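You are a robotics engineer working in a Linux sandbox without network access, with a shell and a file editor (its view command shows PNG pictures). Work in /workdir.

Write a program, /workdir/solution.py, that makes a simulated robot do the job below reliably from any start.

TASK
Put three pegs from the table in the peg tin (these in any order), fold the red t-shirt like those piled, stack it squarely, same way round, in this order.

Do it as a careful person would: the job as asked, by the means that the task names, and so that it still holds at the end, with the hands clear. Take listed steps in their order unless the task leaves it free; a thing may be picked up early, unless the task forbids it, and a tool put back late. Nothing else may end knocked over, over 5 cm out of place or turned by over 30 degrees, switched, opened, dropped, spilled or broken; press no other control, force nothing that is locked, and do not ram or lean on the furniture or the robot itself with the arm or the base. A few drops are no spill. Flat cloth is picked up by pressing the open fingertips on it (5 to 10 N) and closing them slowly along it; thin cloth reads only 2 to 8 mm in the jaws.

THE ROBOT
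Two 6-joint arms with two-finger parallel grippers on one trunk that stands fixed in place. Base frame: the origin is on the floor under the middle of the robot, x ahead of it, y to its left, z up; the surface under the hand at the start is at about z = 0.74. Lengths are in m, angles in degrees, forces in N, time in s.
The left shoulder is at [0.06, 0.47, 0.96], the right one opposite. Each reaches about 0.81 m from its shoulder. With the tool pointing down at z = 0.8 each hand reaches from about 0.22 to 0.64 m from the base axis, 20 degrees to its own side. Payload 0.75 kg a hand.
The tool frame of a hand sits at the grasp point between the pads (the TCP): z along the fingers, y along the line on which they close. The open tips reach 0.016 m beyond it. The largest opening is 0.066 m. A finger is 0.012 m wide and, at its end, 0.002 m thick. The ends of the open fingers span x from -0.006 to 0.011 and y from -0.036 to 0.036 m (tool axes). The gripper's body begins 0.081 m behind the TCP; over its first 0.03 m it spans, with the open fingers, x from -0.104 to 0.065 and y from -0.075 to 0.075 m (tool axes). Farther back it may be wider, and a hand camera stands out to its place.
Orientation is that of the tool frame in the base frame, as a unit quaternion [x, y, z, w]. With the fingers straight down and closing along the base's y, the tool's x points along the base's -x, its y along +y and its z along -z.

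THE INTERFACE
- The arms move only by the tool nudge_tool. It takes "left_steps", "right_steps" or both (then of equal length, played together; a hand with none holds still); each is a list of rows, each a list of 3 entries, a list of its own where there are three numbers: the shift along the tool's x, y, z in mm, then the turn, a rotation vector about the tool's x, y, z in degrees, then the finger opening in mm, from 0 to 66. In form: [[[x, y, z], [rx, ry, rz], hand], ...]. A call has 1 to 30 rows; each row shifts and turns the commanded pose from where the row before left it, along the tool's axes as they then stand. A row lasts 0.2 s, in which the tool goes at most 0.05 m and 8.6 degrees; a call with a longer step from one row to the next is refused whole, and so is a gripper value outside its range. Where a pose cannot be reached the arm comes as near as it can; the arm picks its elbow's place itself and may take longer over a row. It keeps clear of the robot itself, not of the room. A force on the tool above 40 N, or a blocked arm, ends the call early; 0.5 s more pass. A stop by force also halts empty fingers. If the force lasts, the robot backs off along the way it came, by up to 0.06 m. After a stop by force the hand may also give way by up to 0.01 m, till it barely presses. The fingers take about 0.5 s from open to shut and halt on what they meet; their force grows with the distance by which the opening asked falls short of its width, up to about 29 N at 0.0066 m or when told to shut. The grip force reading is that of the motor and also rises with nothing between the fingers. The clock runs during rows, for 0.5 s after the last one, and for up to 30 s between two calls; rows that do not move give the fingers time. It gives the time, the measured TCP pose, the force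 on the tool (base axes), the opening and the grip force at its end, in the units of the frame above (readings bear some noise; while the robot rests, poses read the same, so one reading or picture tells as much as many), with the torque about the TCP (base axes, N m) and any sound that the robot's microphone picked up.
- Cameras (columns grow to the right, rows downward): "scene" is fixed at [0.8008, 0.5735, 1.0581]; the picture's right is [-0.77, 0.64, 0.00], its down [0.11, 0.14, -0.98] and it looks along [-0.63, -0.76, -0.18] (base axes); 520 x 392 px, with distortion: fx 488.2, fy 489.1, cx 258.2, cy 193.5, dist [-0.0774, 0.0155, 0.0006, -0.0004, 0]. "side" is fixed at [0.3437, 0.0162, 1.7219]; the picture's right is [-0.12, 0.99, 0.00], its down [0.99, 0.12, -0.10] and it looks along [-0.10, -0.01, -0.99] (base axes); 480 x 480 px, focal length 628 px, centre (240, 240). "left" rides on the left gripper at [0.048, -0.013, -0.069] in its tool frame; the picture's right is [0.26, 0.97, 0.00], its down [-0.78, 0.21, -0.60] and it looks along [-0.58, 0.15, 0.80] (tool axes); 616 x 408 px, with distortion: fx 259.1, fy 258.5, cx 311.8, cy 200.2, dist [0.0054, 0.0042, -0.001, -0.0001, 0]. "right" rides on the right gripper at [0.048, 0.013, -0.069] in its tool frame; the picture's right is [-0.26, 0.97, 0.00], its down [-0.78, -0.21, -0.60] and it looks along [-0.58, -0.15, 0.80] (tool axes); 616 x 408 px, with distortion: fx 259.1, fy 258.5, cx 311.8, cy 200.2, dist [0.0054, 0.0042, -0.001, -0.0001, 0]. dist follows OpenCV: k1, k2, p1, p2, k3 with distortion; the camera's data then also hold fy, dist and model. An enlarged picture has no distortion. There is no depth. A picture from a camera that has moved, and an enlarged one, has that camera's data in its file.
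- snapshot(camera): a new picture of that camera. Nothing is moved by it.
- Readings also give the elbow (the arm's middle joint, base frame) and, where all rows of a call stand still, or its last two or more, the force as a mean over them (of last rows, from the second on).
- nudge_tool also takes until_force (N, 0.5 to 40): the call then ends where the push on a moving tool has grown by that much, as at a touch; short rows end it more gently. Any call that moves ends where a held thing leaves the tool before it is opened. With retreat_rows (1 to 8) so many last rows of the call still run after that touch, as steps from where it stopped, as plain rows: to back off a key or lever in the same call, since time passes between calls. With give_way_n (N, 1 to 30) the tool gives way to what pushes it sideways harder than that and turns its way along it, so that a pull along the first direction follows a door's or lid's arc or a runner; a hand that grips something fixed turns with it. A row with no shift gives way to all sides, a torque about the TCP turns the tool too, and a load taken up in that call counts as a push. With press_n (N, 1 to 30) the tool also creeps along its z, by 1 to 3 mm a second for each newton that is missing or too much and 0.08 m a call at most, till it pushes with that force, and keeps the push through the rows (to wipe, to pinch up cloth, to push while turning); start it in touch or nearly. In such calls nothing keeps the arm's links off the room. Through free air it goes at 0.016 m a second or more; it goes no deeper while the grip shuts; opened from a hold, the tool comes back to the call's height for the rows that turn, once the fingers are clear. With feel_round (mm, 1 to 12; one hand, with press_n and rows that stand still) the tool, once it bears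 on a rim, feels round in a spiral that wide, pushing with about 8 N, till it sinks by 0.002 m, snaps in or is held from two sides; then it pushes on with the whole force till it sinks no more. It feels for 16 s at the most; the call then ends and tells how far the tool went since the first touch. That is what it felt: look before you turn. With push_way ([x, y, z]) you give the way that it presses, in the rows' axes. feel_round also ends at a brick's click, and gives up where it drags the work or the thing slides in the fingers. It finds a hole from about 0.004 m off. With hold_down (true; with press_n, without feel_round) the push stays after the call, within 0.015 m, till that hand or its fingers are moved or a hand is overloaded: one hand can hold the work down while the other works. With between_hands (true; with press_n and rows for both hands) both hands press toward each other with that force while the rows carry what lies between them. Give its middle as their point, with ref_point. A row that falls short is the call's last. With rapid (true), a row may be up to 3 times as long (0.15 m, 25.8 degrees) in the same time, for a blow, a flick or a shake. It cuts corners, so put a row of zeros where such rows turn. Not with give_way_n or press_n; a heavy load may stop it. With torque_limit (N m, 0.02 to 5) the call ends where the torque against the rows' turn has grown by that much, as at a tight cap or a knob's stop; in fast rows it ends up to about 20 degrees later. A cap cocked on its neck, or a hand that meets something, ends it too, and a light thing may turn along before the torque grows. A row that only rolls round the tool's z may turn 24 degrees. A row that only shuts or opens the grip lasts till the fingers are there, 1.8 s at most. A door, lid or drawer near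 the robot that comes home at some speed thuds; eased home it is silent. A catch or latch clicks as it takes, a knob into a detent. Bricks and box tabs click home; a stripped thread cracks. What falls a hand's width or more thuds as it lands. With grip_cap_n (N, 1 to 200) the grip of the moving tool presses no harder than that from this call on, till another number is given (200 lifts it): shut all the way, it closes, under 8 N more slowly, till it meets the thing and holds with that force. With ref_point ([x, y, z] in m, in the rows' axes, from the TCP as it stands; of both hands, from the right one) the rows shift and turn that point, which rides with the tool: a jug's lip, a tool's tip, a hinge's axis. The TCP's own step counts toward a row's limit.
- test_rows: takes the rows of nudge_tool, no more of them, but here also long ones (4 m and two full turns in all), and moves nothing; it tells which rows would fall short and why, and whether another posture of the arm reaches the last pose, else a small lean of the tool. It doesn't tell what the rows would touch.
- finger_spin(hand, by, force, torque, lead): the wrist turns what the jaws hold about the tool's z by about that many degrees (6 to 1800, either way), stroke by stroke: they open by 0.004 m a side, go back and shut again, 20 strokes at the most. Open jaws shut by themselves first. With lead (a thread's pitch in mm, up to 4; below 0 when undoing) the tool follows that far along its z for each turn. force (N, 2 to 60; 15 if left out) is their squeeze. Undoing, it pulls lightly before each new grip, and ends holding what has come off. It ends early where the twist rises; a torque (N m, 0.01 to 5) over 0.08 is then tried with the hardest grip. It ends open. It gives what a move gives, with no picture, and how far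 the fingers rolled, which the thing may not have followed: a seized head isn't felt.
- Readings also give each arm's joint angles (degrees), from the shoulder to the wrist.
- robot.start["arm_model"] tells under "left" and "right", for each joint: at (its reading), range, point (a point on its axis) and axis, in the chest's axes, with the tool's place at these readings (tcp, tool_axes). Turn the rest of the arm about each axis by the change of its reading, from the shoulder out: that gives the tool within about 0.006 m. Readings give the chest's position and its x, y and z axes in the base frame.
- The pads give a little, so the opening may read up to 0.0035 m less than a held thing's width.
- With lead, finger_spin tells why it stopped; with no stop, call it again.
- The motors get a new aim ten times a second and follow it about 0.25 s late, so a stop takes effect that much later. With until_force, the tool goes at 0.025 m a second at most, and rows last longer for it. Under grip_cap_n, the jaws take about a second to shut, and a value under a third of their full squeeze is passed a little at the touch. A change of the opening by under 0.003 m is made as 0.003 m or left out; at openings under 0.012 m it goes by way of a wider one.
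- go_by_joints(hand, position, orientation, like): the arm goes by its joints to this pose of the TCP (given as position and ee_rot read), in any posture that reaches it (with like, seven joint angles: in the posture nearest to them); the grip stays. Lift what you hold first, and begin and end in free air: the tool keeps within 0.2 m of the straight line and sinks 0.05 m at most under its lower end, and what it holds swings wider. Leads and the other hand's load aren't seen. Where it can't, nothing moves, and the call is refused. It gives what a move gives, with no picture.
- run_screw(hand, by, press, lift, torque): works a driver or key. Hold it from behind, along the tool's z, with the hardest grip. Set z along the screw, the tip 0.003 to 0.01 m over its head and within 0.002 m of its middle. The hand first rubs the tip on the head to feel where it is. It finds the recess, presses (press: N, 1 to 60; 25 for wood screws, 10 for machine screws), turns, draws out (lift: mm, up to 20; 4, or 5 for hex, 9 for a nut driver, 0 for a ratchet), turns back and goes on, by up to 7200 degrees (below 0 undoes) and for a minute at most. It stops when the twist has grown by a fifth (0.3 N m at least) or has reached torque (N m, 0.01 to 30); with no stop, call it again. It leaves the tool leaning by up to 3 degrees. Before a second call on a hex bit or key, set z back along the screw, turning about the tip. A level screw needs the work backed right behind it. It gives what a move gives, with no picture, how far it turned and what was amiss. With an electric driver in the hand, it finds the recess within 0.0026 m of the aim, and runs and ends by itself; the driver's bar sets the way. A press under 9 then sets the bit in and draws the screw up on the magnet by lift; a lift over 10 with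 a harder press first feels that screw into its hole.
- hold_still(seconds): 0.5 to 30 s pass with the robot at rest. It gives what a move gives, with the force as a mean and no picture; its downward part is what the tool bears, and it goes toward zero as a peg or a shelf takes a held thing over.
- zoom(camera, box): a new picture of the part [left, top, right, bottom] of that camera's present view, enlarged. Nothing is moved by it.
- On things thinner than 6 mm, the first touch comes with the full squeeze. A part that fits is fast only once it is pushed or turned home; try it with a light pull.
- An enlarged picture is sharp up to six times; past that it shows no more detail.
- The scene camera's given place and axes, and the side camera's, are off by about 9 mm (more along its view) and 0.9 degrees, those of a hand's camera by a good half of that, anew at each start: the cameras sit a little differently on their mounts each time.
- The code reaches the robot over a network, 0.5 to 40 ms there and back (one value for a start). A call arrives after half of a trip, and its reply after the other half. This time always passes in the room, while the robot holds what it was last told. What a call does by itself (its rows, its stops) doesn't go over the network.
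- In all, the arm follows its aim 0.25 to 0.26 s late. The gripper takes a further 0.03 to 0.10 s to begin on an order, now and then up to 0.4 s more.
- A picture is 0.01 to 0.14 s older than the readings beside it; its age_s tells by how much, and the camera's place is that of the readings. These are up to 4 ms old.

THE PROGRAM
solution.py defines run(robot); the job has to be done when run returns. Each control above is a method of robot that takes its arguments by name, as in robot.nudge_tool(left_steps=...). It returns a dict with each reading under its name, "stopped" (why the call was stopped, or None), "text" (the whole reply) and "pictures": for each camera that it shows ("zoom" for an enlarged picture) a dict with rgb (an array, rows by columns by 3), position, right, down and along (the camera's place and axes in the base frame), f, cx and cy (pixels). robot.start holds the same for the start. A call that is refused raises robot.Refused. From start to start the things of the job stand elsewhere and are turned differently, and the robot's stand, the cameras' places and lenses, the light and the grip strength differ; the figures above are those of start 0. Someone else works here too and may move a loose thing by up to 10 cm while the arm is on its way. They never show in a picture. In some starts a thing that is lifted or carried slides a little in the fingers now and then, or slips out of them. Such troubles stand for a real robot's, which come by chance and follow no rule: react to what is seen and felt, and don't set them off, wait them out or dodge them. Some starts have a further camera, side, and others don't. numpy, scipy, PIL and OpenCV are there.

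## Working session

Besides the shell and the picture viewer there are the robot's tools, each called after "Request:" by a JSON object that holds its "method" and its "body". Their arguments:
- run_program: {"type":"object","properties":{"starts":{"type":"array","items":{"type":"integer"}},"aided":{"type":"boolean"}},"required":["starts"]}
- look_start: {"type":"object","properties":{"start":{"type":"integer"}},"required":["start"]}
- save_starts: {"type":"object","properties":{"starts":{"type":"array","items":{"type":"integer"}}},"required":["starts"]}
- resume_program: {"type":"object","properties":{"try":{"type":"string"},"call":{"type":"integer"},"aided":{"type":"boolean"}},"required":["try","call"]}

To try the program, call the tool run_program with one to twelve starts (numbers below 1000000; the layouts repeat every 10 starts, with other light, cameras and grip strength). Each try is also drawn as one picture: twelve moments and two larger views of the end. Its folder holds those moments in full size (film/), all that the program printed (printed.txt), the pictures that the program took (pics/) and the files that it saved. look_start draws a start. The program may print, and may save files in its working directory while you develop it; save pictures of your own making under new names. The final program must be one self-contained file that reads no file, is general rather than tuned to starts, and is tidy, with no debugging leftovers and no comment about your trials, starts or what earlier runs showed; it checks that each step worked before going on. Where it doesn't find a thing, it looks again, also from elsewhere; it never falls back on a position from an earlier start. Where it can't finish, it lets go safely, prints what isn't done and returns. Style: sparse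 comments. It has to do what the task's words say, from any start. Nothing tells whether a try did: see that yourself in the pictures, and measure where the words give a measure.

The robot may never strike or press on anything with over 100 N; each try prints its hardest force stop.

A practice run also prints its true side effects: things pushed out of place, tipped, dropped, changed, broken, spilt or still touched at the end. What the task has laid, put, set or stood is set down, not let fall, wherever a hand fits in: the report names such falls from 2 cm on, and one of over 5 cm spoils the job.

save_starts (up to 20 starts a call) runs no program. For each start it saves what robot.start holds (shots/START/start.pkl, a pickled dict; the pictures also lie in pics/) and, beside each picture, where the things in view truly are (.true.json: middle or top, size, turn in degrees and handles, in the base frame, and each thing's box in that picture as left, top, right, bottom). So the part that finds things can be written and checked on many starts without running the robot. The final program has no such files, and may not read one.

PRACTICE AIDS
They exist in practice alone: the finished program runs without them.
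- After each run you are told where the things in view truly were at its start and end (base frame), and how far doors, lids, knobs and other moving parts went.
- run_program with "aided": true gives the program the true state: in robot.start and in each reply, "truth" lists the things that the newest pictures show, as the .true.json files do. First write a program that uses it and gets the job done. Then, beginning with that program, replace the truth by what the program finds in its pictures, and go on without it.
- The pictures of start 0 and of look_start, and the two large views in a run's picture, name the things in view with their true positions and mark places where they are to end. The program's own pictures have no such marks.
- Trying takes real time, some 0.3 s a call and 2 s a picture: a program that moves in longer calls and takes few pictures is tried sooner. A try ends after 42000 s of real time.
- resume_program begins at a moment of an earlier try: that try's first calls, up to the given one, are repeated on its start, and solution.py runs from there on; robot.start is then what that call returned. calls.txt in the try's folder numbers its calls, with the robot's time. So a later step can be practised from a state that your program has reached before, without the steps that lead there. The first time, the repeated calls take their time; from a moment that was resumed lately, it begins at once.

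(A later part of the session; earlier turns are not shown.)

```bash
cd /workdir && cat src/d_shirt.py
```

```text
# ---------------------------------------------------------------- the shirt

# Half the outline of a shirt that lies flat: along it from the collar's tips, and across.
HALF_SHIRT = np.array([(-0.007, 0), (0, 0.055), (-0.018, 0.07), (-0.046, 0.15), (-0.125, 0.22),
                       (-0.19, 0.19), (-0.175, 0.156), (-0.43, 0.156)])
SHIRT = np.r_[HALF_SHIRT[:0:-1] * [1, -1], HALF_SHIRT]
HEM, FLANK = HALF_SHIRT[-1]
COLLAR_X = 0.228


def shirt_depth(points):
    """How far inside the flat shirt's outline the points lie; below 0 outside."""
    place = np.array([0.7, 0.0, 0.0])
    shape = filled(to_table(place, SHIRT))
    return sample(distance_to(~shape) - distance_to(shape), to_table(place, points))


SHIRT_POINTS = lattice(0.5, 0.52, 0.004) + [HEM / 2, 0]
SHIRT_DEPTH = shirt_depth(SHIRT_POINTS)


class Cloth:
    """The red shirt's outline, from above."""

    def __init__(self, views, area, z, level):
        red, count = share(views, "red", z)
        self.mask = ndimage.binary_fill_holes(largest(grow(grow((red > level) & area, 1), -1)))
        self.points = SPOTS[self.mask]
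        if len(self.points) * CELL ** 2 < 0.008:
            raise GiveUp("the red shirt wasn't found")
        self.evidence = blur((2.0 * self.mask - 1) * (count > 0), 1.5)
        self.face_up = (share(views, "yellow", z)[0][grow(self.mask, -4)] > 0.5).sum() > 40

    def tip(self, direction, among=slice(None)):
        points = self.points[among]
        points = points if len(points) else self.points
        reach = points @ unit(direction)
        return points[reach > reach.max() - 0.003].mean(0)

    def depth(self, point, inward):
        """How far the point lies inside the edge, going that way into the cloth."""
        steps = np.arange(0, 0.07, 0.001)
        return steps[sample(np.float32(self.mask), point - steps[:, None] * inward) > 0.5].max(initial=0.01)

    def corners(self):
        """The corners of the largest triangle in the outline."""
        hull = cv2.convexHull(np.float32(self.points))[:, 0].astype(float)
        a, b = hull[:, None, None] - hull, hull[None, :, None] - hull
        area = a[..., 0] * b[..., 1] - a[..., 1] * b[..., 0]
        return hull[list(np.unravel_index(area.argmax(), area.shape))]

    def fit(self, place, part):
        """The place near this one at which that part of the flat shirt's outline fits best."""
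        part = part & (abs(SHIRT_DEPTH) < 0.02)
        middle = SHIRT_POINTS[part].mean(0)
        fitted, _ = refine(self.evidence, SHIRT_POINTS[part] - middle, np.sign(SHIRT_DEPTH[part]),
                           np.r_[to_table(place, middle), place[2]])
        return np.r_[to_table(fitted, -middle), fitted[2]]

    def locate(self):
        """The place of the collar's middle, with the angle from the hem toward it."""
        u, v = SHIRT_POINTS.T
        weights = np.sign(SHIRT_DEPTH) * (abs(SHIRT_DEPTH) < 0.025) * np.where(u < 0.85 * HEM, 0.4, 1)
        middle = np.array([HEM / 2, 0])
        rough, _ = search(self.evidence, SHIRT_POINTS - middle, weights + 0.2 * (SHIRT_DEPTH > 0),
                          range(-180, 180, 10), norm(SPOTS - self.points.mean(0)) < 0.1, 4)
        rough = np.r_[to_table(rough, -middle), rough[2]]
        collar = self.fit(rough, (u > -0.07) & (abs(v) < 0.13))
        hem = to_table(self.fit(rough, u < -0.24), [HEM, 0])
        return np.r_[collar[:2], bearing(collar[:2] - hem)]

    def locate_hem(self):
        """The same, going by the lower part alone."""
        lower = SHIRT_POINTS[:, 0] < -0.25
        band, middle = lower & (abs(SHIRT_DEPTH) < 0.025), np.array([-0.34, 0])
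        rough, _ = search(self.evidence, SHIRT_POINTS[band] - middle, np.sign(SHIRT_DEPTH[band]),
                          range(-180, 180, 6), self.mask, 3)
        return self.fit(np.r_[to_table(rough, -middle), rough[2]], lower)

    def misfit(self, place, below=0.0):
        """The area by which the outline differs from the flat shirt's, sleeves aside, as a share of that."""
        u, v = SHIRT_POINTS.T
        body = ((abs(v) < FLANK - 0.005) | (u < -0.22)) & (u < (below or 1))
        wrong = (2 * sample(np.float32(self.mask), to_table(place, SHIRT_POINTS)) - 1) * SHIRT_DEPTH < -0.003
        return (wrong & body).sum() / ((SHIRT_DEPTH > 0) & body).sum()

    def sleeves(self, place):
        """How far the shorter sleeve stands out from the body."""
        u, v = to_thing(place, self.points).T
        return min((side * v[u > -0.2]).max(initial=0) for side in (1, -1)) - FLANK


def dip(p, opening):
    """How far the lowest corner of the fingertips lies under the pose."""
    across, along, _ = frame(p)[1][2]
    return (0.0085 * abs(across) + opening / 2 * abs(along)) * UP


def shifted(p, xy, up=0.0):
    return p + np.r_[xy[0], xy[1], up, 0, 0, 0]


class Folder:
    """Spreads, folds and stacks the shirt."""

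    def __init__(self, room):
        self.room, self.body = room, room.body
        self.middle = min(0.006, SPOTS[room.table, 1].max() - 0.25)
        self.length, self.width = room.pile.length + 0.007, room.pile.width + 0.006
        self.cloth = self.place = None

    def make_room(self):
        room = self.room
        half = np.array([(0.2, 0.26), (0.66, 0.26), (0.74, 0.18)])
        room.park_tin(filled(np.r_[half, half[::-1] * [1, -1]] + [0, self.middle])
                      | room.pile_lane(np.array([0.35, self.middle, 0])))
        over = SPOTS[room.pile.mask, 1].max() - (self.middle - 0.24)
        if over > 0:
            room.seek_pile()
            room.slide_pile(room.pile.place + np.r_[(over + 0.035) * way(room.pile.place[2] - 90), 0], (0.03, 0.008, 10))

    def see(self, z=TABLE + 0.004, level=0.55):
        views = []
        for x, height in ((0.27, 1.07), (0.4, 1.04)):
            views += self.room.look_from({h: pose((x, self.middle + 0.14 * SIDE[h]), height, 0, -8) for h in HANDS})
        self.cloth = Cloth(views, self.room.table, z, level)

    def see_heap(self):
        room, views = self.room, []
        middle = self.cloth.points.mean(0)
        for turn in (0, -50):
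            views += room.look_from({
                "left": pose(middle + 0.02 * way(turn), TABLE + 0.29, turn - 20, -20),
                "right": pose((middle[0] + 0.002 * turn, middle[1] - 0.32), TABLE + 0.28, 80 + turn / 3, 0)})
        self.cloth = Cloth(views, room.table, TABLE + 0.006, 0.85)

    def outline(self):
        """The outline's points along and across the shirt."""
        return to_thing(self.place, self.cloth.points).T

    # ------------------------------------------------------------ taking hold and letting go

    def holds(self, hands=HANDS, least=0.0006):
        return all(least < self.body.width(h) < 0.012 for h in hands)

    def stances(self, wishes, slack=0):
        """Poses like those wished for that are in reach and keep the hands apart."""
        arms = self.body.arm
        poses = {h: arms[h].stance(p, slack) for h, p in wishes.items()}
        if len(poses) < 2 or hand_gap(*poses.values()) > 0.04:
            return poses
        inward = unit((wishes["right"] - wishes["left"])[:2])
        choices = [[arms[h].stance(p + np.r_[0, 0, 0, turn, SIDE[h] * apart * inward])
                    for turn in range(-slack, slack + 1, 10) for apart in (0, 9, 18, 30)] for h, p in wishes.items()]
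        choices = [[(0.4 * abs(q[3] - p[3]) + norm(q[4:]) + 1.5 * abs(q[4:] @ way(q[3] + 90)), q) for q in options]
                   for options, p in zip(choices, wishes.values())]
        for _, *poses in sorted(((a + b, p, q) for a, p in choices[0] for b, q in choices[1]), key=lambda pair: pair[0]):
            if hand_gap(*poses) > 0.04:
                return dict(zip(wishes, poses))
        return self.pair({h: p[:2] for h, p in wishes.items()}, wishes["left"][2], {h: p[3] for h, p in wishes.items()})

    def pair(self, spots, z, yaws):
        """Poses for both hands over the spots, leant apart as far as is needed."""
        inward = bearing(spots["right"] - spots["left"])
        for apart in range(0, 48, 4):
            poses = {h: arm.eased(pose(spots[h], z, yaws[h], SIDE[h] * apart, inward))
                     for h, arm in self.body.arm.items()}
            if hand_gap(*poses.values()) > 0.045:
                break
        return poses

    def take(self, edges, bite, opening, slack=0, yaws=None, hover=0.035, firm=0.0013):
        """Pinches up the edges, each a point and the way into the cloth; gives the poses held in, or None."""
        body, held = self.body, {}
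        yaws = yaws or {h: wrap(bearing(inward) + 90, body.arm[h].heading(edge), 180)
                        for h, (edge, inward) in edges.items()}
        poses = self.stances({h: pose(np.maximum(edge + bite * inward, [BASE_EDGE - 0.01, -1]), TABLE, yaws[h])
                              for h, (edge, inward) in edges.items()}, slack)
        for deeper in (0, 0.007, 0.014):
            starts, ends, wide = {}, {}, min(opening + 1.5 * deeper, OPEN / 1000)
            for h, (_, inward) in edges.items():
                if h not in held:
                    p = shifted(poses[h], deeper * inward + 0.005 * np.sin(200 * deeper) * way(poses[h][3]))
                    closing = way(p[3] + 90) * (way(p[3] + 90) @ inward) * wide / 2
                    starts[h] = shifted(p, -closing) + dip(p, wide)
                    ends[h] = shifted(p, -0.2 * closing) + dip(p, 0)
            over, grip = {h: p + hover * UP for h, p in starts.items()}, dict.fromkeys(starts, 1000 * wide)
            if deeper:
                body.move(leg({h: body.aim(h) + 0.006 * UP for h in over}, dict.fromkeys(over, 20), rows=2),
                          leg({h: p + 0.01 * UP for h, p in over.items()}, speed=0.12), leg(over, grip, rows=2))
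            elif not body.travel(over, grip, TABLE + hover + 0.07):
                continue
            self.pinch(starts, ends)
            held.update({h: p for h, p in ends.items() if self.holds([h], firm)})
            if len(held) == len(edges):
                return {h: held[h] for h in edges}
        self.let_go(dict.fromkeys(edges, (0, 0)))
        return None

    def pinch(self, starts, ends):
        """Presses the open fingertips down and shuts them, so that the outer one scoops up the edge."""
        body = self.body
        lag = {h: body.lag(h) for h in starts}
        press = {h: lag[h] - 0.0047 * (body.arm[h].radius(p) / 0.37) ** 1.3 * UP for h, p in starts.items()}
        body.move(leg({h: p + lag[h] + 0.01 * UP for h, p in starts.items()}, speed=0.12),
                  leg({h: p + press[h] for h, p in starts.items()}, speed=0.045))
        for _ in range(2):
            if body.move(leg({h: p + press[h] for h, p in ends.items()}, dict.fromkeys(ends, 0), rows=4),
                         leg({h: p + press[h] + 0.004 * UP for h, p in ends.items()}, rows=2)):
                break

    def let_go(self, onward):
        """Opens the hands and draws them on and up, so that what they held falls flat."""
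        body = self.body
        here = {h: body.aim(h) for h in onward}
        grip = {h: min(1000 * body.width(h) + 19, OPEN) for h in onward}
        for _ in range(2):
            if body.move(leg({h: p + 0.004 * UP for h, p in here.items()}, grip, rows=2),
                         leg({h: shifted(p, onward[h], 0.014) for h, p in here.items()}, speed=0.07, rows=2),
                         leg({h: shifted(p, onward[h], 0.085) for h, p in here.items()})):
                break

    def put_down(self, poses, onward):
        body = self.body
        body.move(leg({h: p + dip(p, 0) + body.lag(h) for h, p in poses.items()}, speed=0.08))
        held = self.holds(poses)
        self.let_go(onward)
        return held

    # ------------------------------------------------------------ spreading

    def spread(self):
        """Lays the shirt out flat and face down, with its collar toward the robot."""
        last = None
        for attempt in range(9):
            self.see()
            cloth = self.cloth
            place, by_hem = cloth.locate(), cloth.locate_hem()
            misfit = cloth.misfit(place)
            body_flat = misfit < 0.015 + 0.004 * attempt
            hem_alone = misfit > (0.05 if last == "shoulders" else 0.27) and cloth.misfit(by_hem, -0.25) < 0.03
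            self.place = place = by_hem if hem_alone else place
            ahead = way(place[2])[0]
            if misfit > 0.27 and not hem_alone:
                last = "heap" if self.open_heap(swap=last is None) else last
            elif ahead * (1 if cloth.face_up else -1) < -0.3:
                last = "heap"
                if self.heap_aside():
                    self.see()
                    self.open_heap(swap=True)
            elif (body_flat and ahead < -0.98 and not cloth.face_up and cloth.sleeves(place) > 0.03 - 0.003 * attempt
                  and abs(place[0] - COLLAR_X - 0.002) < 0.016 and abs(place[1] - self.middle) < 0.03):
                return
            else:
                ends = {"shoulders": self.shoulders(SHOULDER + 0.02 * (last == "shoulders")), "hem": self.hem_corners()}
                dull = "shoulders" if hem_alone or last == "shoulders" and not body_flat else "hem"
                last = min(ends, key=lambda end: max(self.stretch(ends[end]), 0.7) + 0.02 * (end == dull))
                (self.spread_by_hem if last == "hem" else self.spread_by_shoulders)(ends[last])
        raise GiveUp("the shirt couldn't be laid out flat")

    def stretch(self, edges):
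        return max(self.body.arm[h].radius(edge) for h, (edge, _) in edges.items())

    def sides(self):
        """For each hand, the sign of its side across the shirt, as it will lie face down."""
        return {h: SIDE[h] * (1 if self.cloth.face_up else -1) for h in HANDS}

    def shoulders(self, at):
        (u, v), edges = self.outline(), {}
        for h, side in self.sides().items():
            out = min(at, (side * v[u > -0.12]).max(initial=0.03) - 0.015)
            edges[h] = (to_table(self.place, [u[abs(v - side * out) < 0.006].max(initial=-0.1), side * out]),
                        -way(self.place[2] + 20 * side))
        return edges

    def hem_corners(self):
        outward = {h: way(self.place[2] + 135 * side) for h, side in self.sides().items()}
        return {h: (self.cloth.tip(out, self.outline()[0] < -0.26), -out) for h, out in outward.items()}

    def line(self, place, span, z, yaws):
        return self.pair({h: to_table(place, [0, SIDE[h] * span / 2]) for h in HANDS}, z, yaws)

    def lay(self, held, length, span, end, travel, toe):
        """Hangs the shirt from the hands and lays it out, going that far along x to the end."""
        body, yaws = self.body, {h: -SIDE[h] * toe for h in HANDS}
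        start, drag = end[0] - travel, abs(travel) - length

        def at(x, height):
            return self.line(np.r_[x, end[1], 0], span, TABLE + height, yaws)

        def on_slope(height):
            left = height - 0.025 + max(drag + 0.025, 0) * min(1, (height - 0.025) / 0.15)
            return at(end[0] - np.sign(travel) * min(left, abs(travel)), height)

        here = np.mean([p[0] for p in held.values()])
        lifted = here + np.clip(start - here, -0.22, 0.22)
        legs = [leg({h: p + 0.06 * UP for h, p in held.items()}, speed=0.15), leg(at((here + lifted) / 2, 0.2))]
        turn = wrap(bearing((held["left"] - held["right"])[:2]) - 90)
        if abs(turn) > 35:
            legs[1:] = [leg(self.line(np.r_[0.4, end[1], turn / 2], min(span, 0.24), TABLE + 0.24,
                                      {h: (held[h][3] + yaws[h]) / 2 for h in HANDS})), leg(at((0.4 + lifted) / 2, 0.3))]
        down = [leg(on_slope(height)) for height in (length - 0.03, 0.175, 0.1, 0.05, 0.025)]
        body.move(*legs, leg(at(lifted, length + 0.06)), leg(at(start, length + 0.06)),
                  leg(at(start, length + 0.03), rows=3))
        body.move(*down)
        return self.put_down(at(end[0], 0.008), {h: (0.022 * np.sign(travel), 0.008 * SIDE[h]) for h in HANDS})

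    def lay_away(self, held):
        return held and self.lay(held, 0.39, 0.284, (COLLAR_X + 0.41, self.middle), 0.41, 35)

    def spread_by_hem(self, edges):
        return self.lay_away(self.take(edges, 0.02, 0.034, 20))

    def spread_by_shoulders(self, edges):
        held = self.take(edges, 0.018, 0.032, 40)
        if held:
            span = norm((held["left"] - held["right"])[:2]) + 0.003
            self.lay(held, 0.35, span, (COLLAR_X + 0.052 + 0.55 * (span / 2 - 0.13), self.middle), -0.4, 70)

    def heap_aside(self):
        """Gathers the shirt up on the left, with its hem toward the robot."""
        held = self.take(dict(zip(HANDS[::-1], self.hem_corners().values())), 0.02, 0.034, 20)
        return held and self.lay(held, 0.39, 0.24, (0.3, self.middle + 0.11), -0.13, 50)

    def open_heap(self, swap):
        """Hangs the heap from two of its corners; with swap, from the near ones, each in the other hand."""
        self.see_heap()
        corners, middle = self.cloth.corners(), self.cloth.points.mean(0)
        pairs = [dict(zip(HANDS, ((p, unit(middle - p)) for p in sorted(two, key=lambda p: -p[1]))))
                 for two in combinations(corners, 2)]
        if swap:
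            edges = min(pairs, key=lambda e: e["left"][0][0] + e["right"][0][0])
        else:
            edges = min(pairs, key=lambda e: abs(norm(e["left"][0] - e["right"][0]) - 0.26)
                        + 5 * max(self.stretch(e), 0.68))
        yaw = bearing(edges["right"][0] - edges["left"][0]) + 90
        held = self.take(edges, 0.025, 0.045, 40, dict.fromkeys(HANDS, yaw), 0.06)
        if held and swap:
            spots = self.lay_in_line(held, yaw)
            for _ in range(2):
                self.see()
                edges = {h: (self.cloth.tip(way(out), norm(self.cloth.points - spots[was]) < 0.08), -way(out))
                         for h, was, out in (("left", "right", -55), ("right", "left", -125))}
                held = self.take(edges, 0.022, 0.036, 40, {"left": -115, "right": -35})
                if held:
                    break
        self.lay_away(held)
        return bool(held)

    def lay_in_line(self, held, yaw):
        """Lays the held corners one behind the other, where each hand reaches both; gives their spots."""
        spots = {"left": np.array([0.275, -0.01]), "right": np.array([0.505, -0.01])}
        ends = self.stances({h: pose(spots[h], TABLE + 0.008, min(held[h][3] + 80 - yaw, 85)) for h in HANDS}, 30)

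        def on_the_way(t, up):
            poses = {h: held[h] + t * (ends[h] - held[h]) for h in HANDS}
            across = (poses["left"] - poses["right"])[:2]
            wider = max(0.21 + 0.03 * t - norm(across), 0) / 2 * unit(across)
            return leg({h: shifted(p, SIDE[h] * wider, up) for h, p in poses.items()})

        self.body.move(leg({h: p + 0.03 * UP for h, p in held.items()}, speed=0.15),
                       *[on_the_way(t, 0.08) for t in (0, 0.33, 0.67)],
                       leg({h: p + 0.07 * UP for h, p in ends.items()}),
                       leg({h: p + 0.012 * UP for h, p in ends.items()}, speed=0.12))
        self.put_down(ends, dict.fromkeys(HANDS, (0, 0)))
        return spots

    # ------------------------------------------------------------ folding

    def lay_over(self, held, spots, height, sweep, yaws=None):
        """Lays the held edges over to the spots, in an arc too low to drag the rest along."""
        half = {h: norm(spots[h] - p[:2]) / 2 for h, p in held.items()}
        ends = self.stances({h: pose(spots[h], TABLE + height, yaws[h] if yaws else p[3]) for h, p in held.items()})

        def at(t, trail):
            rise = {h: max(min((1 - abs(2 * t - 1)) * half[h] + 0.014, 0.9 * half[h] + 0.004), height * (t > 0.5))
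                    for h in held}
            return leg({h: raised(p + t * (ends[h] - p), TABLE + rise[h] + trail) + dip(ends[h], 0)
                        for h, p in held.items()}, speed=0.15, rows=2)

        arrived = self.body.move(at(0.02, 0.016), at(0.2, 0.016), at(0.42, 0.016), at(0.6, 0.008), at(0.8, 0), at(1, 0.008))
        if not arrived and all(norm(self.body.aim(h)[:2] - p[:2]) < 1.3 * half[h] for h, p in held.items()):
            ends, sweep = {h: p + 0.01 * UP for h, p in held.items()}, -sweep / 2
        self.put_down(ends, {h: sweep * unit(spots[h] - p[:2]) for h, p in held.items()})

    def fold_side(self, hand, part):
        """Folds in what lies farthest out there on that hand's side; False if little does."""
        side, half = -SIDE[hand], self.width / 2 - NARROWER[part]
        along, out = way(self.place[2]), side * way(self.place[2] + 90)
        u, v = self.outline()
        if part == "sleeve":
            edge = self.cloth.tip(out + 0.2 * along, u > -0.23)
        elif part == "hem":
            edge = self.cloth.tip(out, abs(u - u[side * v > half + 0.02].min(initial=0) - UP_HEM) < 0.004)
        else:
            edge = self.cloth.tip(out)
        flap = (edge - self.place[:2]) @ out - half
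        if flap < 0.026:
            return False
        bite = min(0.017, flap / 2)
        held = self.take({hand: (edge, -out)}, bite, bite + 0.015, 10)
        if held:
            grip = held[hand][:2]
            self.lay_over(held, {hand: grip - 2 * max((grip - self.place[:2]) @ out - half, 0.008) * out}, 0.016, 0.03)
        self.see()
        return True

    def take_end(self, bite, inset, toe, margin):
        """Takes the two corners of the end that is toward the robot."""
        (u, v), grips = self.outline(), {}
        top = np.percentile(u, 99.7)
        for h in HANDS:
            at = -SIDE[h] * (np.percentile(-SIDE[h] * v[abs(top - u - bite - 0.01) < 0.015], 99) - inset)
            end = top if toe else u[abs(v - at) < 0.008].max()
            grips[h] = to_table(self.place, [end - bite, at]), -way(self.place[2] - SIDE[h] * toe)
        depth = max(self.cloth.depth(*grip) for grip in grips.values())
        edges = {h: (point - depth * inward, inward) for h, (point, inward) in grips.items()}
        yaws = {h: wrap(bearing(inward) + 90, -90, 180) for h, (_, inward) in grips.items()}
        return self.take(edges, depth, depth + margin, 20, yaws, 0.06, FIRM)

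    def fold_over(self):
        """Lays the shoulders over onto the hem, so that the chest shows."""
        held = self.take_end(*TAKE_SHOULDERS)
        if held:
            u, v = self.outline()
            top, hem = np.percentile(u, [99.8, 1])
            aside = np.diff([np.percentile(v[abs(u - at) < 0.03], [2, 98]).mean() for at in (top - 0.07, hem + 0.06)])
            spots = {h: to_table(self.place, to_thing(self.place, p[:2]) * [-1, 1]
                                 + np.r_[2 * (top - self.length - OVER), aside - WIDER * SIDE[h]]) for h, p in held.items()}
            self.lay_over(held, spots, *LAY, dict.fromkeys(HANDS, -90))

    def see_packet(self):
        self.see(TABLE + 0.012, 0.7)
        place = bounds(self.cloth.mask)[0]
        self.place = np.r_[place[:2], wrap(place[2], 180, 90)]
        return np.ptp(self.outline(), axis=1)

    def fold(self):
        for hand in HANDS:
            for part in NARROWER:
                self.fold_side(hand, part)
        if abs(self.outline()[1]).max() > self.width / 2 + 0.025:
            raise GiveUp("the shirt's sides didn't stay folded in")
        for _ in range(3):
            self.fold_over()
            length, width = self.see_packet()
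            if length < -HEM - 0.06:
                break
        if length > self.length + 0.06:
            raise GiveUp("the shirt wasn't folded over")

    # ------------------------------------------------------------ stacking

    def fetch_pile(self):
        """Pushes the pile in line between the folded shirt and the robot."""
        room, behind = self.room, self.outline()[0].max() + GAP + self.length / 2
        room.seek_pile()
        goal = np.r_[to_table(self.place, [behind, 0]), self.place[2] - 180]
        if room.slide_pile(goal, np.array([0.014, 0.009, 5]), self.cloth.mask) > 3:
            raise GiveUp("the pile couldn't be brought within both hands' reach")

    def stack(self):
        """Takes the folded shirt by its fold and draws it up onto the pile, with only its end trailing."""
        pile = self.room.pile
        held = self.take_end(*TAKE_FOLD)
        if not held:
            return False
        start = np.r_[to_table(self.place, [self.outline()[0].max(), 0]), self.place[2]]
        end = np.r_[to_table(pile.place, [-self.length / 2 - ONWARD, 0]), pile.place[2] + 180]
        grips = {h: to_thing(start, p[:2]) - [0, TAUT * SIDE[h]] for h, p in held.items()}

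        def at(short, height):
            t = 1 - short / norm((end - start)[:2])
            place = start + t * (end - start)
            return self.pair({h: to_table(place, grip) for h, grip in grips.items()}, pile.z + height,
                             {h: p[3] + place[2] - start[2] for h, p in held.items()})

        self.body.move(leg({h: p + 0.03 * UP for h, p in held.items()}, speed=0.1),
                       *[leg(at(*stop), speed=SPEED) for stop in PATH[:2]])
        for stop in PATH[2:]:
            self.body.move(leg(at(*stop), speed=SPEED))
        self.put_down(at(0, DROP), dict.fromkeys(HANDS, SWEEP * way(end[2])))
        pile.colour = "stacked"
        return True

    def see_stack(self):
        """How far the shirt stands out over each of the pile's four edges."""
        room, pile = self.room, self.room.pile
        views = []
        for turn in (-35, 35):
            views += room.look_from({"right": room.lookout("right", pile.place, turn), "left": room.stand_by(pile.place)})
        views += room.look_from({"right": pose(pile.place[:2] + 0.02, TABLE + 0.33, 0, -18)})
        self.cloth = Cloth(views, room.table, pile.z + 0.012, 0.7)
        points = to_thing(pile.place, self.cloth.points)
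        return np.r_[points.max(0), -points.min(0)] - np.tile([self.length, self.width], 2) / 2


def path(height, radius):
    short = 0.209 - np.sqrt(radius ** 2 - height ** 2)
    return [(0.225, height - 0.03), (0.5 * (0.209 + short), height + 0.005), (short, height),
            (0.45 * short, 0.55 * height + 0.012), (0.008, 0.035)]


SHOULDER, UP_HEM, OVER, WIDER, FIRM = 0.14, 0.04, 0.02, 0.002, 0.0019
NARROWER = {"sleeve": 0.011, "hem": 0.015, "rest": 0.015}
TAKE_SHOULDERS = 0.048, 0.02, 30, 0.011
LAY = 0.03, 0.026
TAKE_FOLD = 0.022, 0.018, 0, 0.014
GAP, ONWARD, TAUT, SPEED, DROP, SWEEP = 0.033, 0.0, 0.002, 0.14, 0.018, 0.014
PATH = path(0.12, 0.185)
```

```bash
cd /workdir && cat src/e_run.py dev/spy.py; cat dev/stages.py dev/load.py
```

```text
# ---------------------------------------------------------------- the job

def work(room, undone):
    room.survey()
    if not room.stow_pegs():
        raise GiveUp("a peg couldn't be taken")
    undone.pop(0)
    folder = Folder(room)
    folder.make_room()
    folder.spread()
    folder.fold()
    undone.pop(0)
    folder.fetch_pile()
    for _ in range(2):
        if folder.stack():
            break
        folder.see_packet()
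    over = folder.see_stack()
    if over.min() < -0.025 or over.max() > 0.015:
        raise GiveUp("the shirt doesn't lie squarely on the pile")
    undone.pop(0)


def run(robot):
    room = Room(robot)
    undone = ["pegs in the tin", "shirt folded", "shirt stacked"]
    try:
        work(room, undone)
    except GiveUp as reason:
        print(f"Stopped: {reason}.")
    for name, put_back in (("pile back in its place", room.return_pile), ("tin back in its place", room.return_tin)):
        try:
            if not put_back():
                undone.append(name)
        except GiveUp:
            undone.append(name)
    room.body.travel({h: pose((0.3, 0.2 * SIDE[h]), 1.05, 0) for h in HANDS}, dict.fromkeys(HANDS, OPEN))
    print("Not done: " + ", ".join(undone) + "." if undone else "Done.")


# dev only: records every call
import pickle as _pk, time as _tm, traceback as _tb, sys as _sys
_LOG=[]; _TXT=[]; _T0=_tm.time(); _G={'spy':None,'stage':'','n':0}
class _Late(BaseException): pass
def _fmt(x):
    if isinstance(x,(np.ndarray,float)): return str(np.round(x,3).tolist())
    if isinstance(x,dict): return '{'+', '.join(f'{k}:{_fmt(v)}' for k,v in x.items())+'}'
    if isinstance(x,(tuple,list)): return '('+' '.join(map(_fmt,x))+')'
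    return str(x)
def say(*a):
    _TXT.append(' '.join(map(_fmt,a)))
    with open('log.txt','a') as f: f.write(_TXT[-1]+'\n')
def _dump(): _pk.dump(_LOG,open('log.pkl','wb'))
def _who():
    return '<'.join([f.name for f in _tb.extract_stack()[::-1] if f.name not in('_who','note','call','move','look','<listcomp>','<dictcomp>','travel','can','run','_run','_w','look_from')][:4])
class Spy:
    def __init__(s,r):
        s.r=r; s.Refused=r.Refused; s.start=r.start; s.n=0; s.body=None; s.truth={}; s.note(r.start,'start',{})
    def note(s,o,name,kw):
        e={k:v for k,v in o.items() if k!='pictures'}; e.update(n=s.n,call=name,who=_who(),kw=kw,pictures={})
        for c,p in (o.get('pictures') or {}).items():
            e['pictures'][c]=dict(p,rgb=None,jpg=cv2.imencode('.jpg',p['rgb'],[cv2.IMWRITE_JPEG_QUALITY,97,cv2.IMWRITE_JPEG_SAMPLING_FACTOR,cv2.IMWRITE_JPEG_SAMPLING_FACTOR_444])[1])
        if s.body: e['offsets']={h:a.offsets.copy() for h,a in s.body.arm.items()}
        for t in o.get('truth') or []: s.truth[t['name']]=t
        _LOG.append(e)
    def __getattr__(s,name):
        def call(**kw):
            if _tm.time()-_T0>LIMIT: raise _Late()
            try: o=getattr(s.r,name)(**kw)
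            except s.r.Refused as x: say('REFUSED',name,_who(),x); raise
            s.n+=1; s.note(o,name,kw)
            if name=='test_rows' and 'fall short' in o['text']: say(f'#{s.n}',_who(),o['text'][:150].replace('\n',' '))
            return o
        return call
def peek(tag,cams=('side','scene')):
    spy=_G['spy']
    for c in cams:
        if c in spy.start['pictures']: spy.snapshot(camera=c); _LOG[-1]['tag']=tag
    t=spy.truth.get('red t-shirt')
    if t: say('   PEEK',tag,{k:v for k,v in t.items() if k not in('name','corners')})
def _wrap(cls,name,after=None,before=None):
    f=getattr(cls,name)
    def _w(self,*a,**k):
        n=len(_LOG); t=_tm.process_time()
        if before: before(self,a,k)
        r=f(self,*a,**k)
        if after: after(self,a,k,r,n)
        return r
    setattr(cls,name,_w)
_mv=Body.move
def move(body,*legs,**kw):
    spy=_G['spy']; spy.body=body; who=_who()
    plan=body.plan(legs); goal={h:body.arm[h].true_pose(*r[-1][1]) for h,r in plan.items()}
    ok=_mv(body,*legs,**kw); o=body.now
    say(f"#{spy.n} {who} rows {len(next(iter(plan.values())))} t {o['t']} real {_tm.time()-_T0:.0f}",'' if ok else f"FAILED {o['stopped']}",*[f"\n     {h[0]} {np.round(g[:3],3).tolist()} {np.round(g[3:]).tolist()} e {np.round((body.at(h)-g)[:3]*1e3).tolist()} F {o[h+'_force']} w {o[h+'_gripper_width']*1e3:.1f}" for h,g in goal.items()])
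    first=who.split('<')[0]
    if first in('lay','stack','lay_over'):
        _G['n']+=1; peek(f"{_G['stage']}>{first}{_G['n']}",('scene',))
    if any(k in who for k in CLOSE) and first in('pinch','put_down','let_go','stack','lay_over'):
        for h in plan: spy.snapshot(camera=h); _LOG[-1]['close']=(_G['stage'],who)
    return ok
Body.move=move
def _seen(self,a,k,r,n):
    _G['k']=_G.get('k',0)+1; _G['n']=0
    tag=_G['stage']=f"{_G['k']}"+'.'+_who().split('<')[1]
    for e in _LOG[n:]: e['tag']=tag
    say('SEE',tag,'' if r is None else r,'place',self.place,'pile',self.room.pile.place); peek(tag); _dump()
for _n in('see','see_heap','see_stack'): _wrap(Folder,_n,_seen)
_wrap(Cloth,'locate',lambda c,a,k,r,n:say('LOCATE',r,'misfit',c.misfit(r),'sleeves',c.sleeves(r),'up',c.face_up))
_wrap(Folder,'take',lambda c,a,k,r,n:say('TAKE',_who(),a,'->',r))
_wrap(Room,'survey',lambda c,a,k,r,n:say('pile',c.pile.place,c.pile.length,c.pile.width,c.pile.z,'tin',c.tin,'pegs',*c.pegs))
_wrap(Room,'plan_push',lambda c,a,k,r,n:say('PUSH from',a[0],'skew',c.skew[2],'goal',a[1],'->',r and (r[0],r[1],r[2][0],r[2][-1])))
_run=run; LIMIT=7500; CLOSE=('take_end','stack','fold_over')
def run(robot):
    spy=_G['spy']=Spy(robot); S=IDS.get(round(float(robot.start['pictures']['scene']['position'][0]),4))
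    try:
        variant(S); _run(spy)
        globals()['LIMIT']=1e9; n=len(_LOG); peek('end'); extra(S)
    except (Exception,_Late): say(_tb.format_exc()); print(_tb.format_exc()[-200:])
    _dump()
def variant(S): pass
def extra(S): pass
exec(open('/workdir/dev/load.py').read())
# usage: RUN starts pattern cols [size]   (pattern = regex on view tags)
import re
run,starts,pat,cols=sys.argv[1],sys.argv[2].split(','),sys.argv[3],int(sys.argv[4]); size=int(sys.argv[5]) if len(sys.argv)>5 else 250; ims=[]
for s in starts:
    L=load(f'{run}_start{s}')
    tags=[t for t in dict.fromkeys(e['tag'] for e in L if e.get('tag') and 'right' in e['pictures']) if re.search(pat,t)]
    for tag in tags:
        V=tagged(L,tag)
        if V[0].e['who'].startswith('see_stack'):
            t=[t for e in L if e['n']<=V[-1].e['n'] for t in e.get('truth') or [] if 'yellow' in t['name']][-1]; c=t['centre']
            o=np.uint8(plan_rgb(V,.795)); drawbox(o,np.r_[c[:2],t['yaw']+90],(.229,.189)); o=cut(o,c[0]+.18,c[0]-.18,c[1]+.18,c[1]-.18)
        else: o=cut(plan_rgb(V,.746),y0=.29,y1=-.25)
        ims.append(label(cv2.resize(o,(size,size),interpolation=cv2.INTER_CUBIC),f'{s} {tag}'))
    if len(sys.argv)<7: ims+=[np.zeros((size,size,3),np.uint8)]*(-len(ims)%cols)
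save('a.png',grid(ims,cols))
import pickle,glob,sys
exec(''.join(open(f).read() for f in sorted(glob.glob('/workdir/src/[a-y]_*.py'))))
exec(open('/workdir/dev/show.py').read())
def load(d):
    L=pickle.load(open(f'/workdir/runs/{d}/log.pkl','rb')); last={}
    for e in L:
        last.update({k:v for k,v in e.items() if k.startswith(('left_','right_')) or k=='t'})
        for k,v in last.items(): e.setdefault(k,v)
    return L
def rgb_of(p): return cv2.imdecode(p['jpg'],1) if p.get('rgb') is None else p['rgb']
def views_of(L,es):
    arms={h:Arm(h,L[0]) for h in HANDS}; out=[]
    for e in es:
        for h in HANDS:
            if h in e['pictures']:
                if 'offsets' in e: arms[h].offsets=e['offsets'][h]
                p=dict(e['pictures'][h]); p['rgb']=rgb_of(p)
                v=View(p,arms[h],(np.array(e[h+'_position']),Rotation.from_quat(e[h+'_ee_rot']).as_matrix())); v.rgb=cv2.undistort(p['rgb'],v.lens,np.array(p.get('dist',[0.]*5))); v.e=e; v.hand=h; out.append(v)
    return out
def save(name,img): cv2.imwrite('/workdir/tmp/'+name,np.ascontiguousarray(np.uint8(np.clip(img,0,255))[...,::-1]))
def plan_rgb(V,z):
    acc=np.zeros((ROWS,COLUMNS,3)); w=np.zeros((ROWS,COLUMNS))
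    for v in V:
        s=v.shows(v.clear,z)*((v.place[2]-z)/norm(np.dstack([SPOTS-v.place[:2],np.full((ROWS,COLUMNS),v.place[2]-z)])))**8
        acc+=v.flat(v.rgb,z)*s[...,None]; w+=s
    return acc/(w[...,None]+1e-9)
def tagged(L,tag): return views_of(L,[e for e in L if e.get('tag')==tag])
def cut(o,x0=.74,x1=.2,y0=.3,y1=-.3):
    a,b=cell([x0,y0]).astype(int),cell([x1,y1]).astype(int); return np.uint8(o[a[0]:b[0],a[1]:b[1]].clip(0,255))
def peeked(L,tag,cam,k=-1):
    es=[e for e in L if e.get('tag')==tag and cam in e['pictures']]
    return rgb_of(es[k]['pictures'][cam]) if es else np.zeros((300,300,3),np.uint8)
def redcrop(im,size=260,pad=30):
    r=im.astype(float); m=(r[...,0]>1.45*r[...,1])&(r[...,2]>.85*r[...,1])&(r[...,0]>60)
    if m.sum()<50: return cv2.resize(im,(size,size))
    y,x=np.nonzero(largest(grow(m,4))); h=max(np.ptp(y),np.ptp(x))/2+pad; c=((x.min()+x.max())/2,(y.min()+y.max())/2)
    return cv2.resize(cv2.getRectSubPix(im,(int(2*h),int(2*h)),c),(size,size),interpolation=cv2.INTER_CUBIC)
```

```bash
cd /workdir && cat dev/fake.py; (time python dev/fake.py 28) 2>&1 | tail -20
```

```text
# dry run of solution.py against a kinematic stub with drawn pictures (catches typos and reach problems)
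import json,os,importlib.util,time
exec(open('/workdir/dev/load.py').read())
import traceback
def m_who(): return '<'.join([f.name for f in traceback.extract_stack()[::-1] if f.name not in('m_who','nudge_tool','call','move','travel','_w','run','<module>')][:3])
def tips(p,R): return p+R@TIP
class Fake:
    class Refused(Exception): pass
    def __init__(s,k,slip=()):
        s.start=pickle.load(open(f'/workdir/shots/{k}/start.pkl','rb')); s.slip=slip; s.takes=0
        T={(t['name'],tuple(t['centre'])):t for f in sorted(glob.glob(f'/workdir/shots/{k%10}/pics/*.true.json')) for t in json.load(open(f))['things'] if 'centre' in t}
        get=lambda n:[np.r_[t['centre'][:2],t.get('yaw',0)] for t in T.values() if t['name']==n]
        s.pegs=get('peg'); s.tin=get('peg tin')[0]; s.pile=get('folded yellow t-shirt')[0]+[0,0,90]
        t=[t for t in T.values() if t['name']=='red t-shirt'][0]; oc=np.array(t['own_corners'])[:,:2]; c=np.array(t['centre'][:2])
        s.cloth=SPOTS[filled(cv2.convexHull(np.float32([oc[1],oc[0]+.35*(oc[0]-c),c+.09*unit(2*c-oc[0]-oc[1]),oc[2]]))[:,0])]; s.cz=TABLE+.004
        s.o=dict(s.start); s.arm={h:Arm(h,s.start) for h in HANDS}; s.held={}; s.g={h:66 for h in HANDS}
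        s.P={h:(np.array(s.o[h+'_position']),Rotation.from_quat(s.o[h+'_ee_rot']).as_matrix()) for h in HANDS}
        s.mount={}
        for h in HANDS:
            p=s.start['pictures'][h]; t,R=s.P[h]; s.mount[h]=(R.T@(p['position']-t),R.T@np.array([p['right'],p['down'],p['along']]).T)
        rng=np.random.default_rng(k); s.wood=np.exp(blur(rng.normal(size=(ROWS,COLUMNS)),2)*.6)[...,None]*[170,158,137.]
        s.wood[(SPOTS[...,0]<.18)|(SPOTS[...,1]>.34)]=(60,60,60)
        s.pics=dict(s.start['pictures']); s.start['pictures']=dict(s.pics,**{h:s.snapshot(h)['pictures'][h] for h in HANDS})
    def snapshot(s,camera):
        if camera not in HANDS: return {'pictures':{camera:s.pics[camera]},'text':'','stopped':None}
        t,R=s.P[camera]; p=dict(s.pics[camera]); C=t+R@s.mount[camera][0]; A=R@s.mount[camera][1]
        K=np.array([[p['f'],0,p['cx']],[0,p['fy'],p['cy']],[0,0,1]]); im=np.full((408,616,3),60,np.float32)
        def put(col,mask,z):
            H=np.array([[0,-CELL,CORNER[0]],[-CELL,0,CORNER[1]],[0,0,z]]); H[:,2]-=C
            mask=mask&(SPOTS@A[:2,2]>C@A[:,2]-z*A[2,2]+.02)
            m=cv2.warpPerspective(np.float32(mask),K@A.T@H,(616,408))[...,None]
            if np.ndim(col)==3: col=cv2.warpPerspective(np.float32(col),K@A.T@H,(616,408))
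            im[:]=im*(1-m)+m*col
        box=lambda p,l,w,r=0: box_depth(to_thing(p,SPOTS),l,w,r)
        put(s.wood,np.ones((ROWS,COLUMNS),bool),TABLE); d=box(s.tin,.138,.108,.012)
        put((170,175,175),d>0,TABLE+.004)
        for z in(.008,.016): put((40,90,200),np.any([box(q,.08,.017)>0 for q in s.pegs],0),TABLE+z)
        for z in(.01,.02,.03): put((170,175,175),(d>0)&(d<.008),TABLE+z)
        put((230,235,235),(d>0)&(d<.004),TABLE+.04)
        m=box(s.pile,.229,.189)>0; put((40,90,200),m,TABLE+.012)
        put((200,180,80),m,TABLE+.034); put((160,144,64),m&(abs(norm(SPOTS-to_table(s.pile,[.12,0]))-.05)<.002),TABLE+.04)
        m=np.zeros((ROWS,COLUMNS),bool); i=np.clip(np.rint(cell(s.cloth)).astype(int),0,[ROWS-1,COLUMNS-1]); m[i[:,0],i[:,1]]=1
        put((190,80,80),grow(grow(m,2),-2),s.cz)
        real=s.pics[camera]['rgb']; f=largest(grow(real.mean(2)<70,-4)&(np.arange(616)<300))|largest(grow(real.mean(2)<70,-4)&(np.arange(616)>320)); f[:110]=0; im[f]=30
        p.update(rgb=np.uint8(im.clip(0,255)),position=C.tolist(),right=A[:,0].tolist(),down=A[:,1].tolist(),along=A[:,2].tolist(),dist=[0.]*5)
        return {'pictures':{camera:p},'text':'','stopped':None}
    def bad(s,h,p,R):
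        a=s.arm[h]; return not a.reaches(a.true_pose(p,R),-.002) or (lambda q:q[4]>base_lean(q)+4)(a.true_pose(p,R))
    def test_rows(s,**k):
        for h in HANDS:
            p,R=s.P[h]
            for d,r,g in k.get(h+'_steps',[]):
                p=p+R@d/1000; R=R@spin(np.radians(r))
                if s.bad(h,p,R): return {'text':'would fall short'}
        return {'text':'every row is in reach'}
    def hold_still(s,seconds): return s.o
    def nudge_tool(s,**k):
        hs=[h for h in HANDS if h+'_steps' in k]; n=len(k[hs[0]+'_steps']); assert 0<n<=30; worst=(1,); text=''; m=3 if k.get('rapid') else 1
        for i in range(n):
            for h in hs:
                d,r,g=k[h+'_steps'][i]; p,R=s.P[h]
                assert norm(d)<=50*m and norm(r)<=8.6*m and 0<=g<=66,(d,r,g)
                p=p+R@d/1000; R=R@spin(np.radians(r))
                if s.bad(h,p,R): text='out of reach'; print('  REACH',m_who(),h,s.arm[h].true_pose(p,R).round(3).tolist()); continue
                s.P[h]=p,R; t=tips(p,R); yaw=s.arm[h].true_pose(p,R)[3]; H=s.held.get(h)
                if t[2]<TABLE+.03 and g>60 and box_depth(to_thing(s.pile,t[:2]),.229,.189)>-.0095:
                    if getattr(s,'push',None) is None: s.push=(h,to_thing([*t[:2],yaw],s.pile[:2]+(box_depth(to_thing(s.pile,t[:2]),.229,.189)+.009)*way(wrap(s.pile[2],bearing(s.pile[:2]-t[:2]),90))),s.pile[2]-yaw,to_thing(s.pile,s.cloth))
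                    s.pile=np.r_[to_table([*t[:2],yaw],s.push[1]),yaw+s.push[2]]
                    if s.cz>TABLE+.04: s.cloth=to_table(s.pile,s.push[3])
                    s.last=t
                elif getattr(s,'push',None) and s.push[0]==h and t[2]>TABLE+.03: s.push=None
                if g==0 and s.g[h]>0:
                    for j,q in enumerate(s.pegs):
                        if norm(q[:2]-t[:2])<.015 and t[2]<TABLE+.02: s.held[h]=dict(kind='peg',j=j,yaw=yaw-q[2],w=.0147)
                    if h not in s.held and abs(box_depth(to_thing(s.tin,t[:2]),.138,.108))<.012 and t[2]<TABLE+.04: s.held[h]=dict(kind='tin',off=s.tin[:2]-t[:2],w=.002)
                    if h not in s.held and norm(s.cloth-t[:2]).min()<.015 and t[2]<s.cz+.02:
                        s.takes+=1
                        if s.takes not in s.slip: s.held[h]=dict(kind='cloth',at=t[:2],top=0,w=.003,yaw=yaw,two=len(hs)==2)
                elif H and g>0:
                    del s.held[h]
                    if H['kind']=='peg': s.pegs[H['j']]=np.r_[t[:2],yaw-H['yaw']]
                    if H['kind']=='tin':
                        for q in s.pegs: q[:2]+=(t[:2]+H['off']-s.tin[:2])*(norm(q[:2]-s.tin[:2])<.06)
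                        s.tin[:2]=t[:2]+H['off']
                    if H['kind']=='cloth':
                        mv=t[:2]-H['at']; o=tips(*s.P[HANDS[h=='left']]); mid=(t+o)/2; two=H['two']
                        if two and box_depth(to_thing(s.pile,mid[:2]),.25,.2)>0:
                            s.cloth=to_table(s.pile,lattice(.225,.185,.002)); s.cz=TABLE+.055
                        elif H['top']>1.11:
                            if h=='left':
                                far=mid[0]>.45; sh=abs(t[1]-o[1])<.2815 or abs(t[1]-o[1])>.287
                                s.cloth=SPOTS[filled(to_table([mid[0]-.388,mid[1],182] if far else [mid[0]-.048,mid[1],178] if sh else [mid[0]+.388,mid[1],-2],SHIRT))]
                        elif two and abs(t[0]-o[0])>.15:
                            s.cloth=SPOTS[filled(np.array([[.265,-.02],[.51,-.02],[.45,.22],[.32,.22]]))]
                        elif norm(mv)>.02:
                            e=(s.cloth-(t[:2]+H['at'])/2)@unit(mv); f=(e<0)&(norm(s.cloth-H['at'])<.2+.2*two)&(h=='left' or not two); s.cloth[f]-=2*e[f,None]*unit(mv)
                elif H and H['kind']=='cloth': H['top']=max(H['top'],t[2])
                s.g[h]=g
            if text: break
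            gap=hand_gap(*[s.arm[h].true_pose(*s.P[h]) for h in HANDS])
            if gap<min(.03,worst[0]): worst=(round(gap,3),i,n,*[s.arm[h].true_pose(*s.P[h]).round(2).tolist() for h in HANDS])
        if worst[0]<1: print('  GAP',m_who(),*worst)
        o=dict(s.o,text=text,stopped=None,t=round(s.o['t']+.5+.2*n,1),pictures={})
        for h in HANDS:
            p,R=s.P[h]; o[h+'_position']=(p+[0,0,max(TABLE-tips(p,R)[2],0)]).tolist(); o[h+'_ee_rot']=Rotation.from_matrix(R).as_quat().tolist()
            o[h+'_gripper_width']=max(s.g[h]/1000,s.held.get(h,{}).get('w',0))
        s.o=o; return o
for k in sys.argv[1].split(','):
    os.system(f'rm -rf /workdir/runs/fake{k}; mkdir /workdir/runs/fake{k}'); os.chdir(f'/workdir/runs/fake{k}')
    sp=importlib.util.spec_from_file_location('s','/workdir/solution.py'); m=importlib.util.module_from_spec(sp); sp.loader.exec_module(m)
    r=Fake(int(k),[int(x) for x in sys.argv[2:]]); t0=time.time(); m.run(r)
    q=to_thing(r.pile,r.cloth); print(k,'sim',r.o['t'],'real',round(time.time()-t0),'cloth',q.min(0).round(3),q.max(0).round(3),'pegs in',sum(box_depth(to_thing(r.tin,p[:2]),.13,.1)>0 for p in r.pegs))
Done.
28 sim 327.0 real 76 cloth [-0.113 -0.093] [0.113 0.093] pegs in 3

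real	1m17.870s
user	1m18.196s
sys	0m2.982s
```

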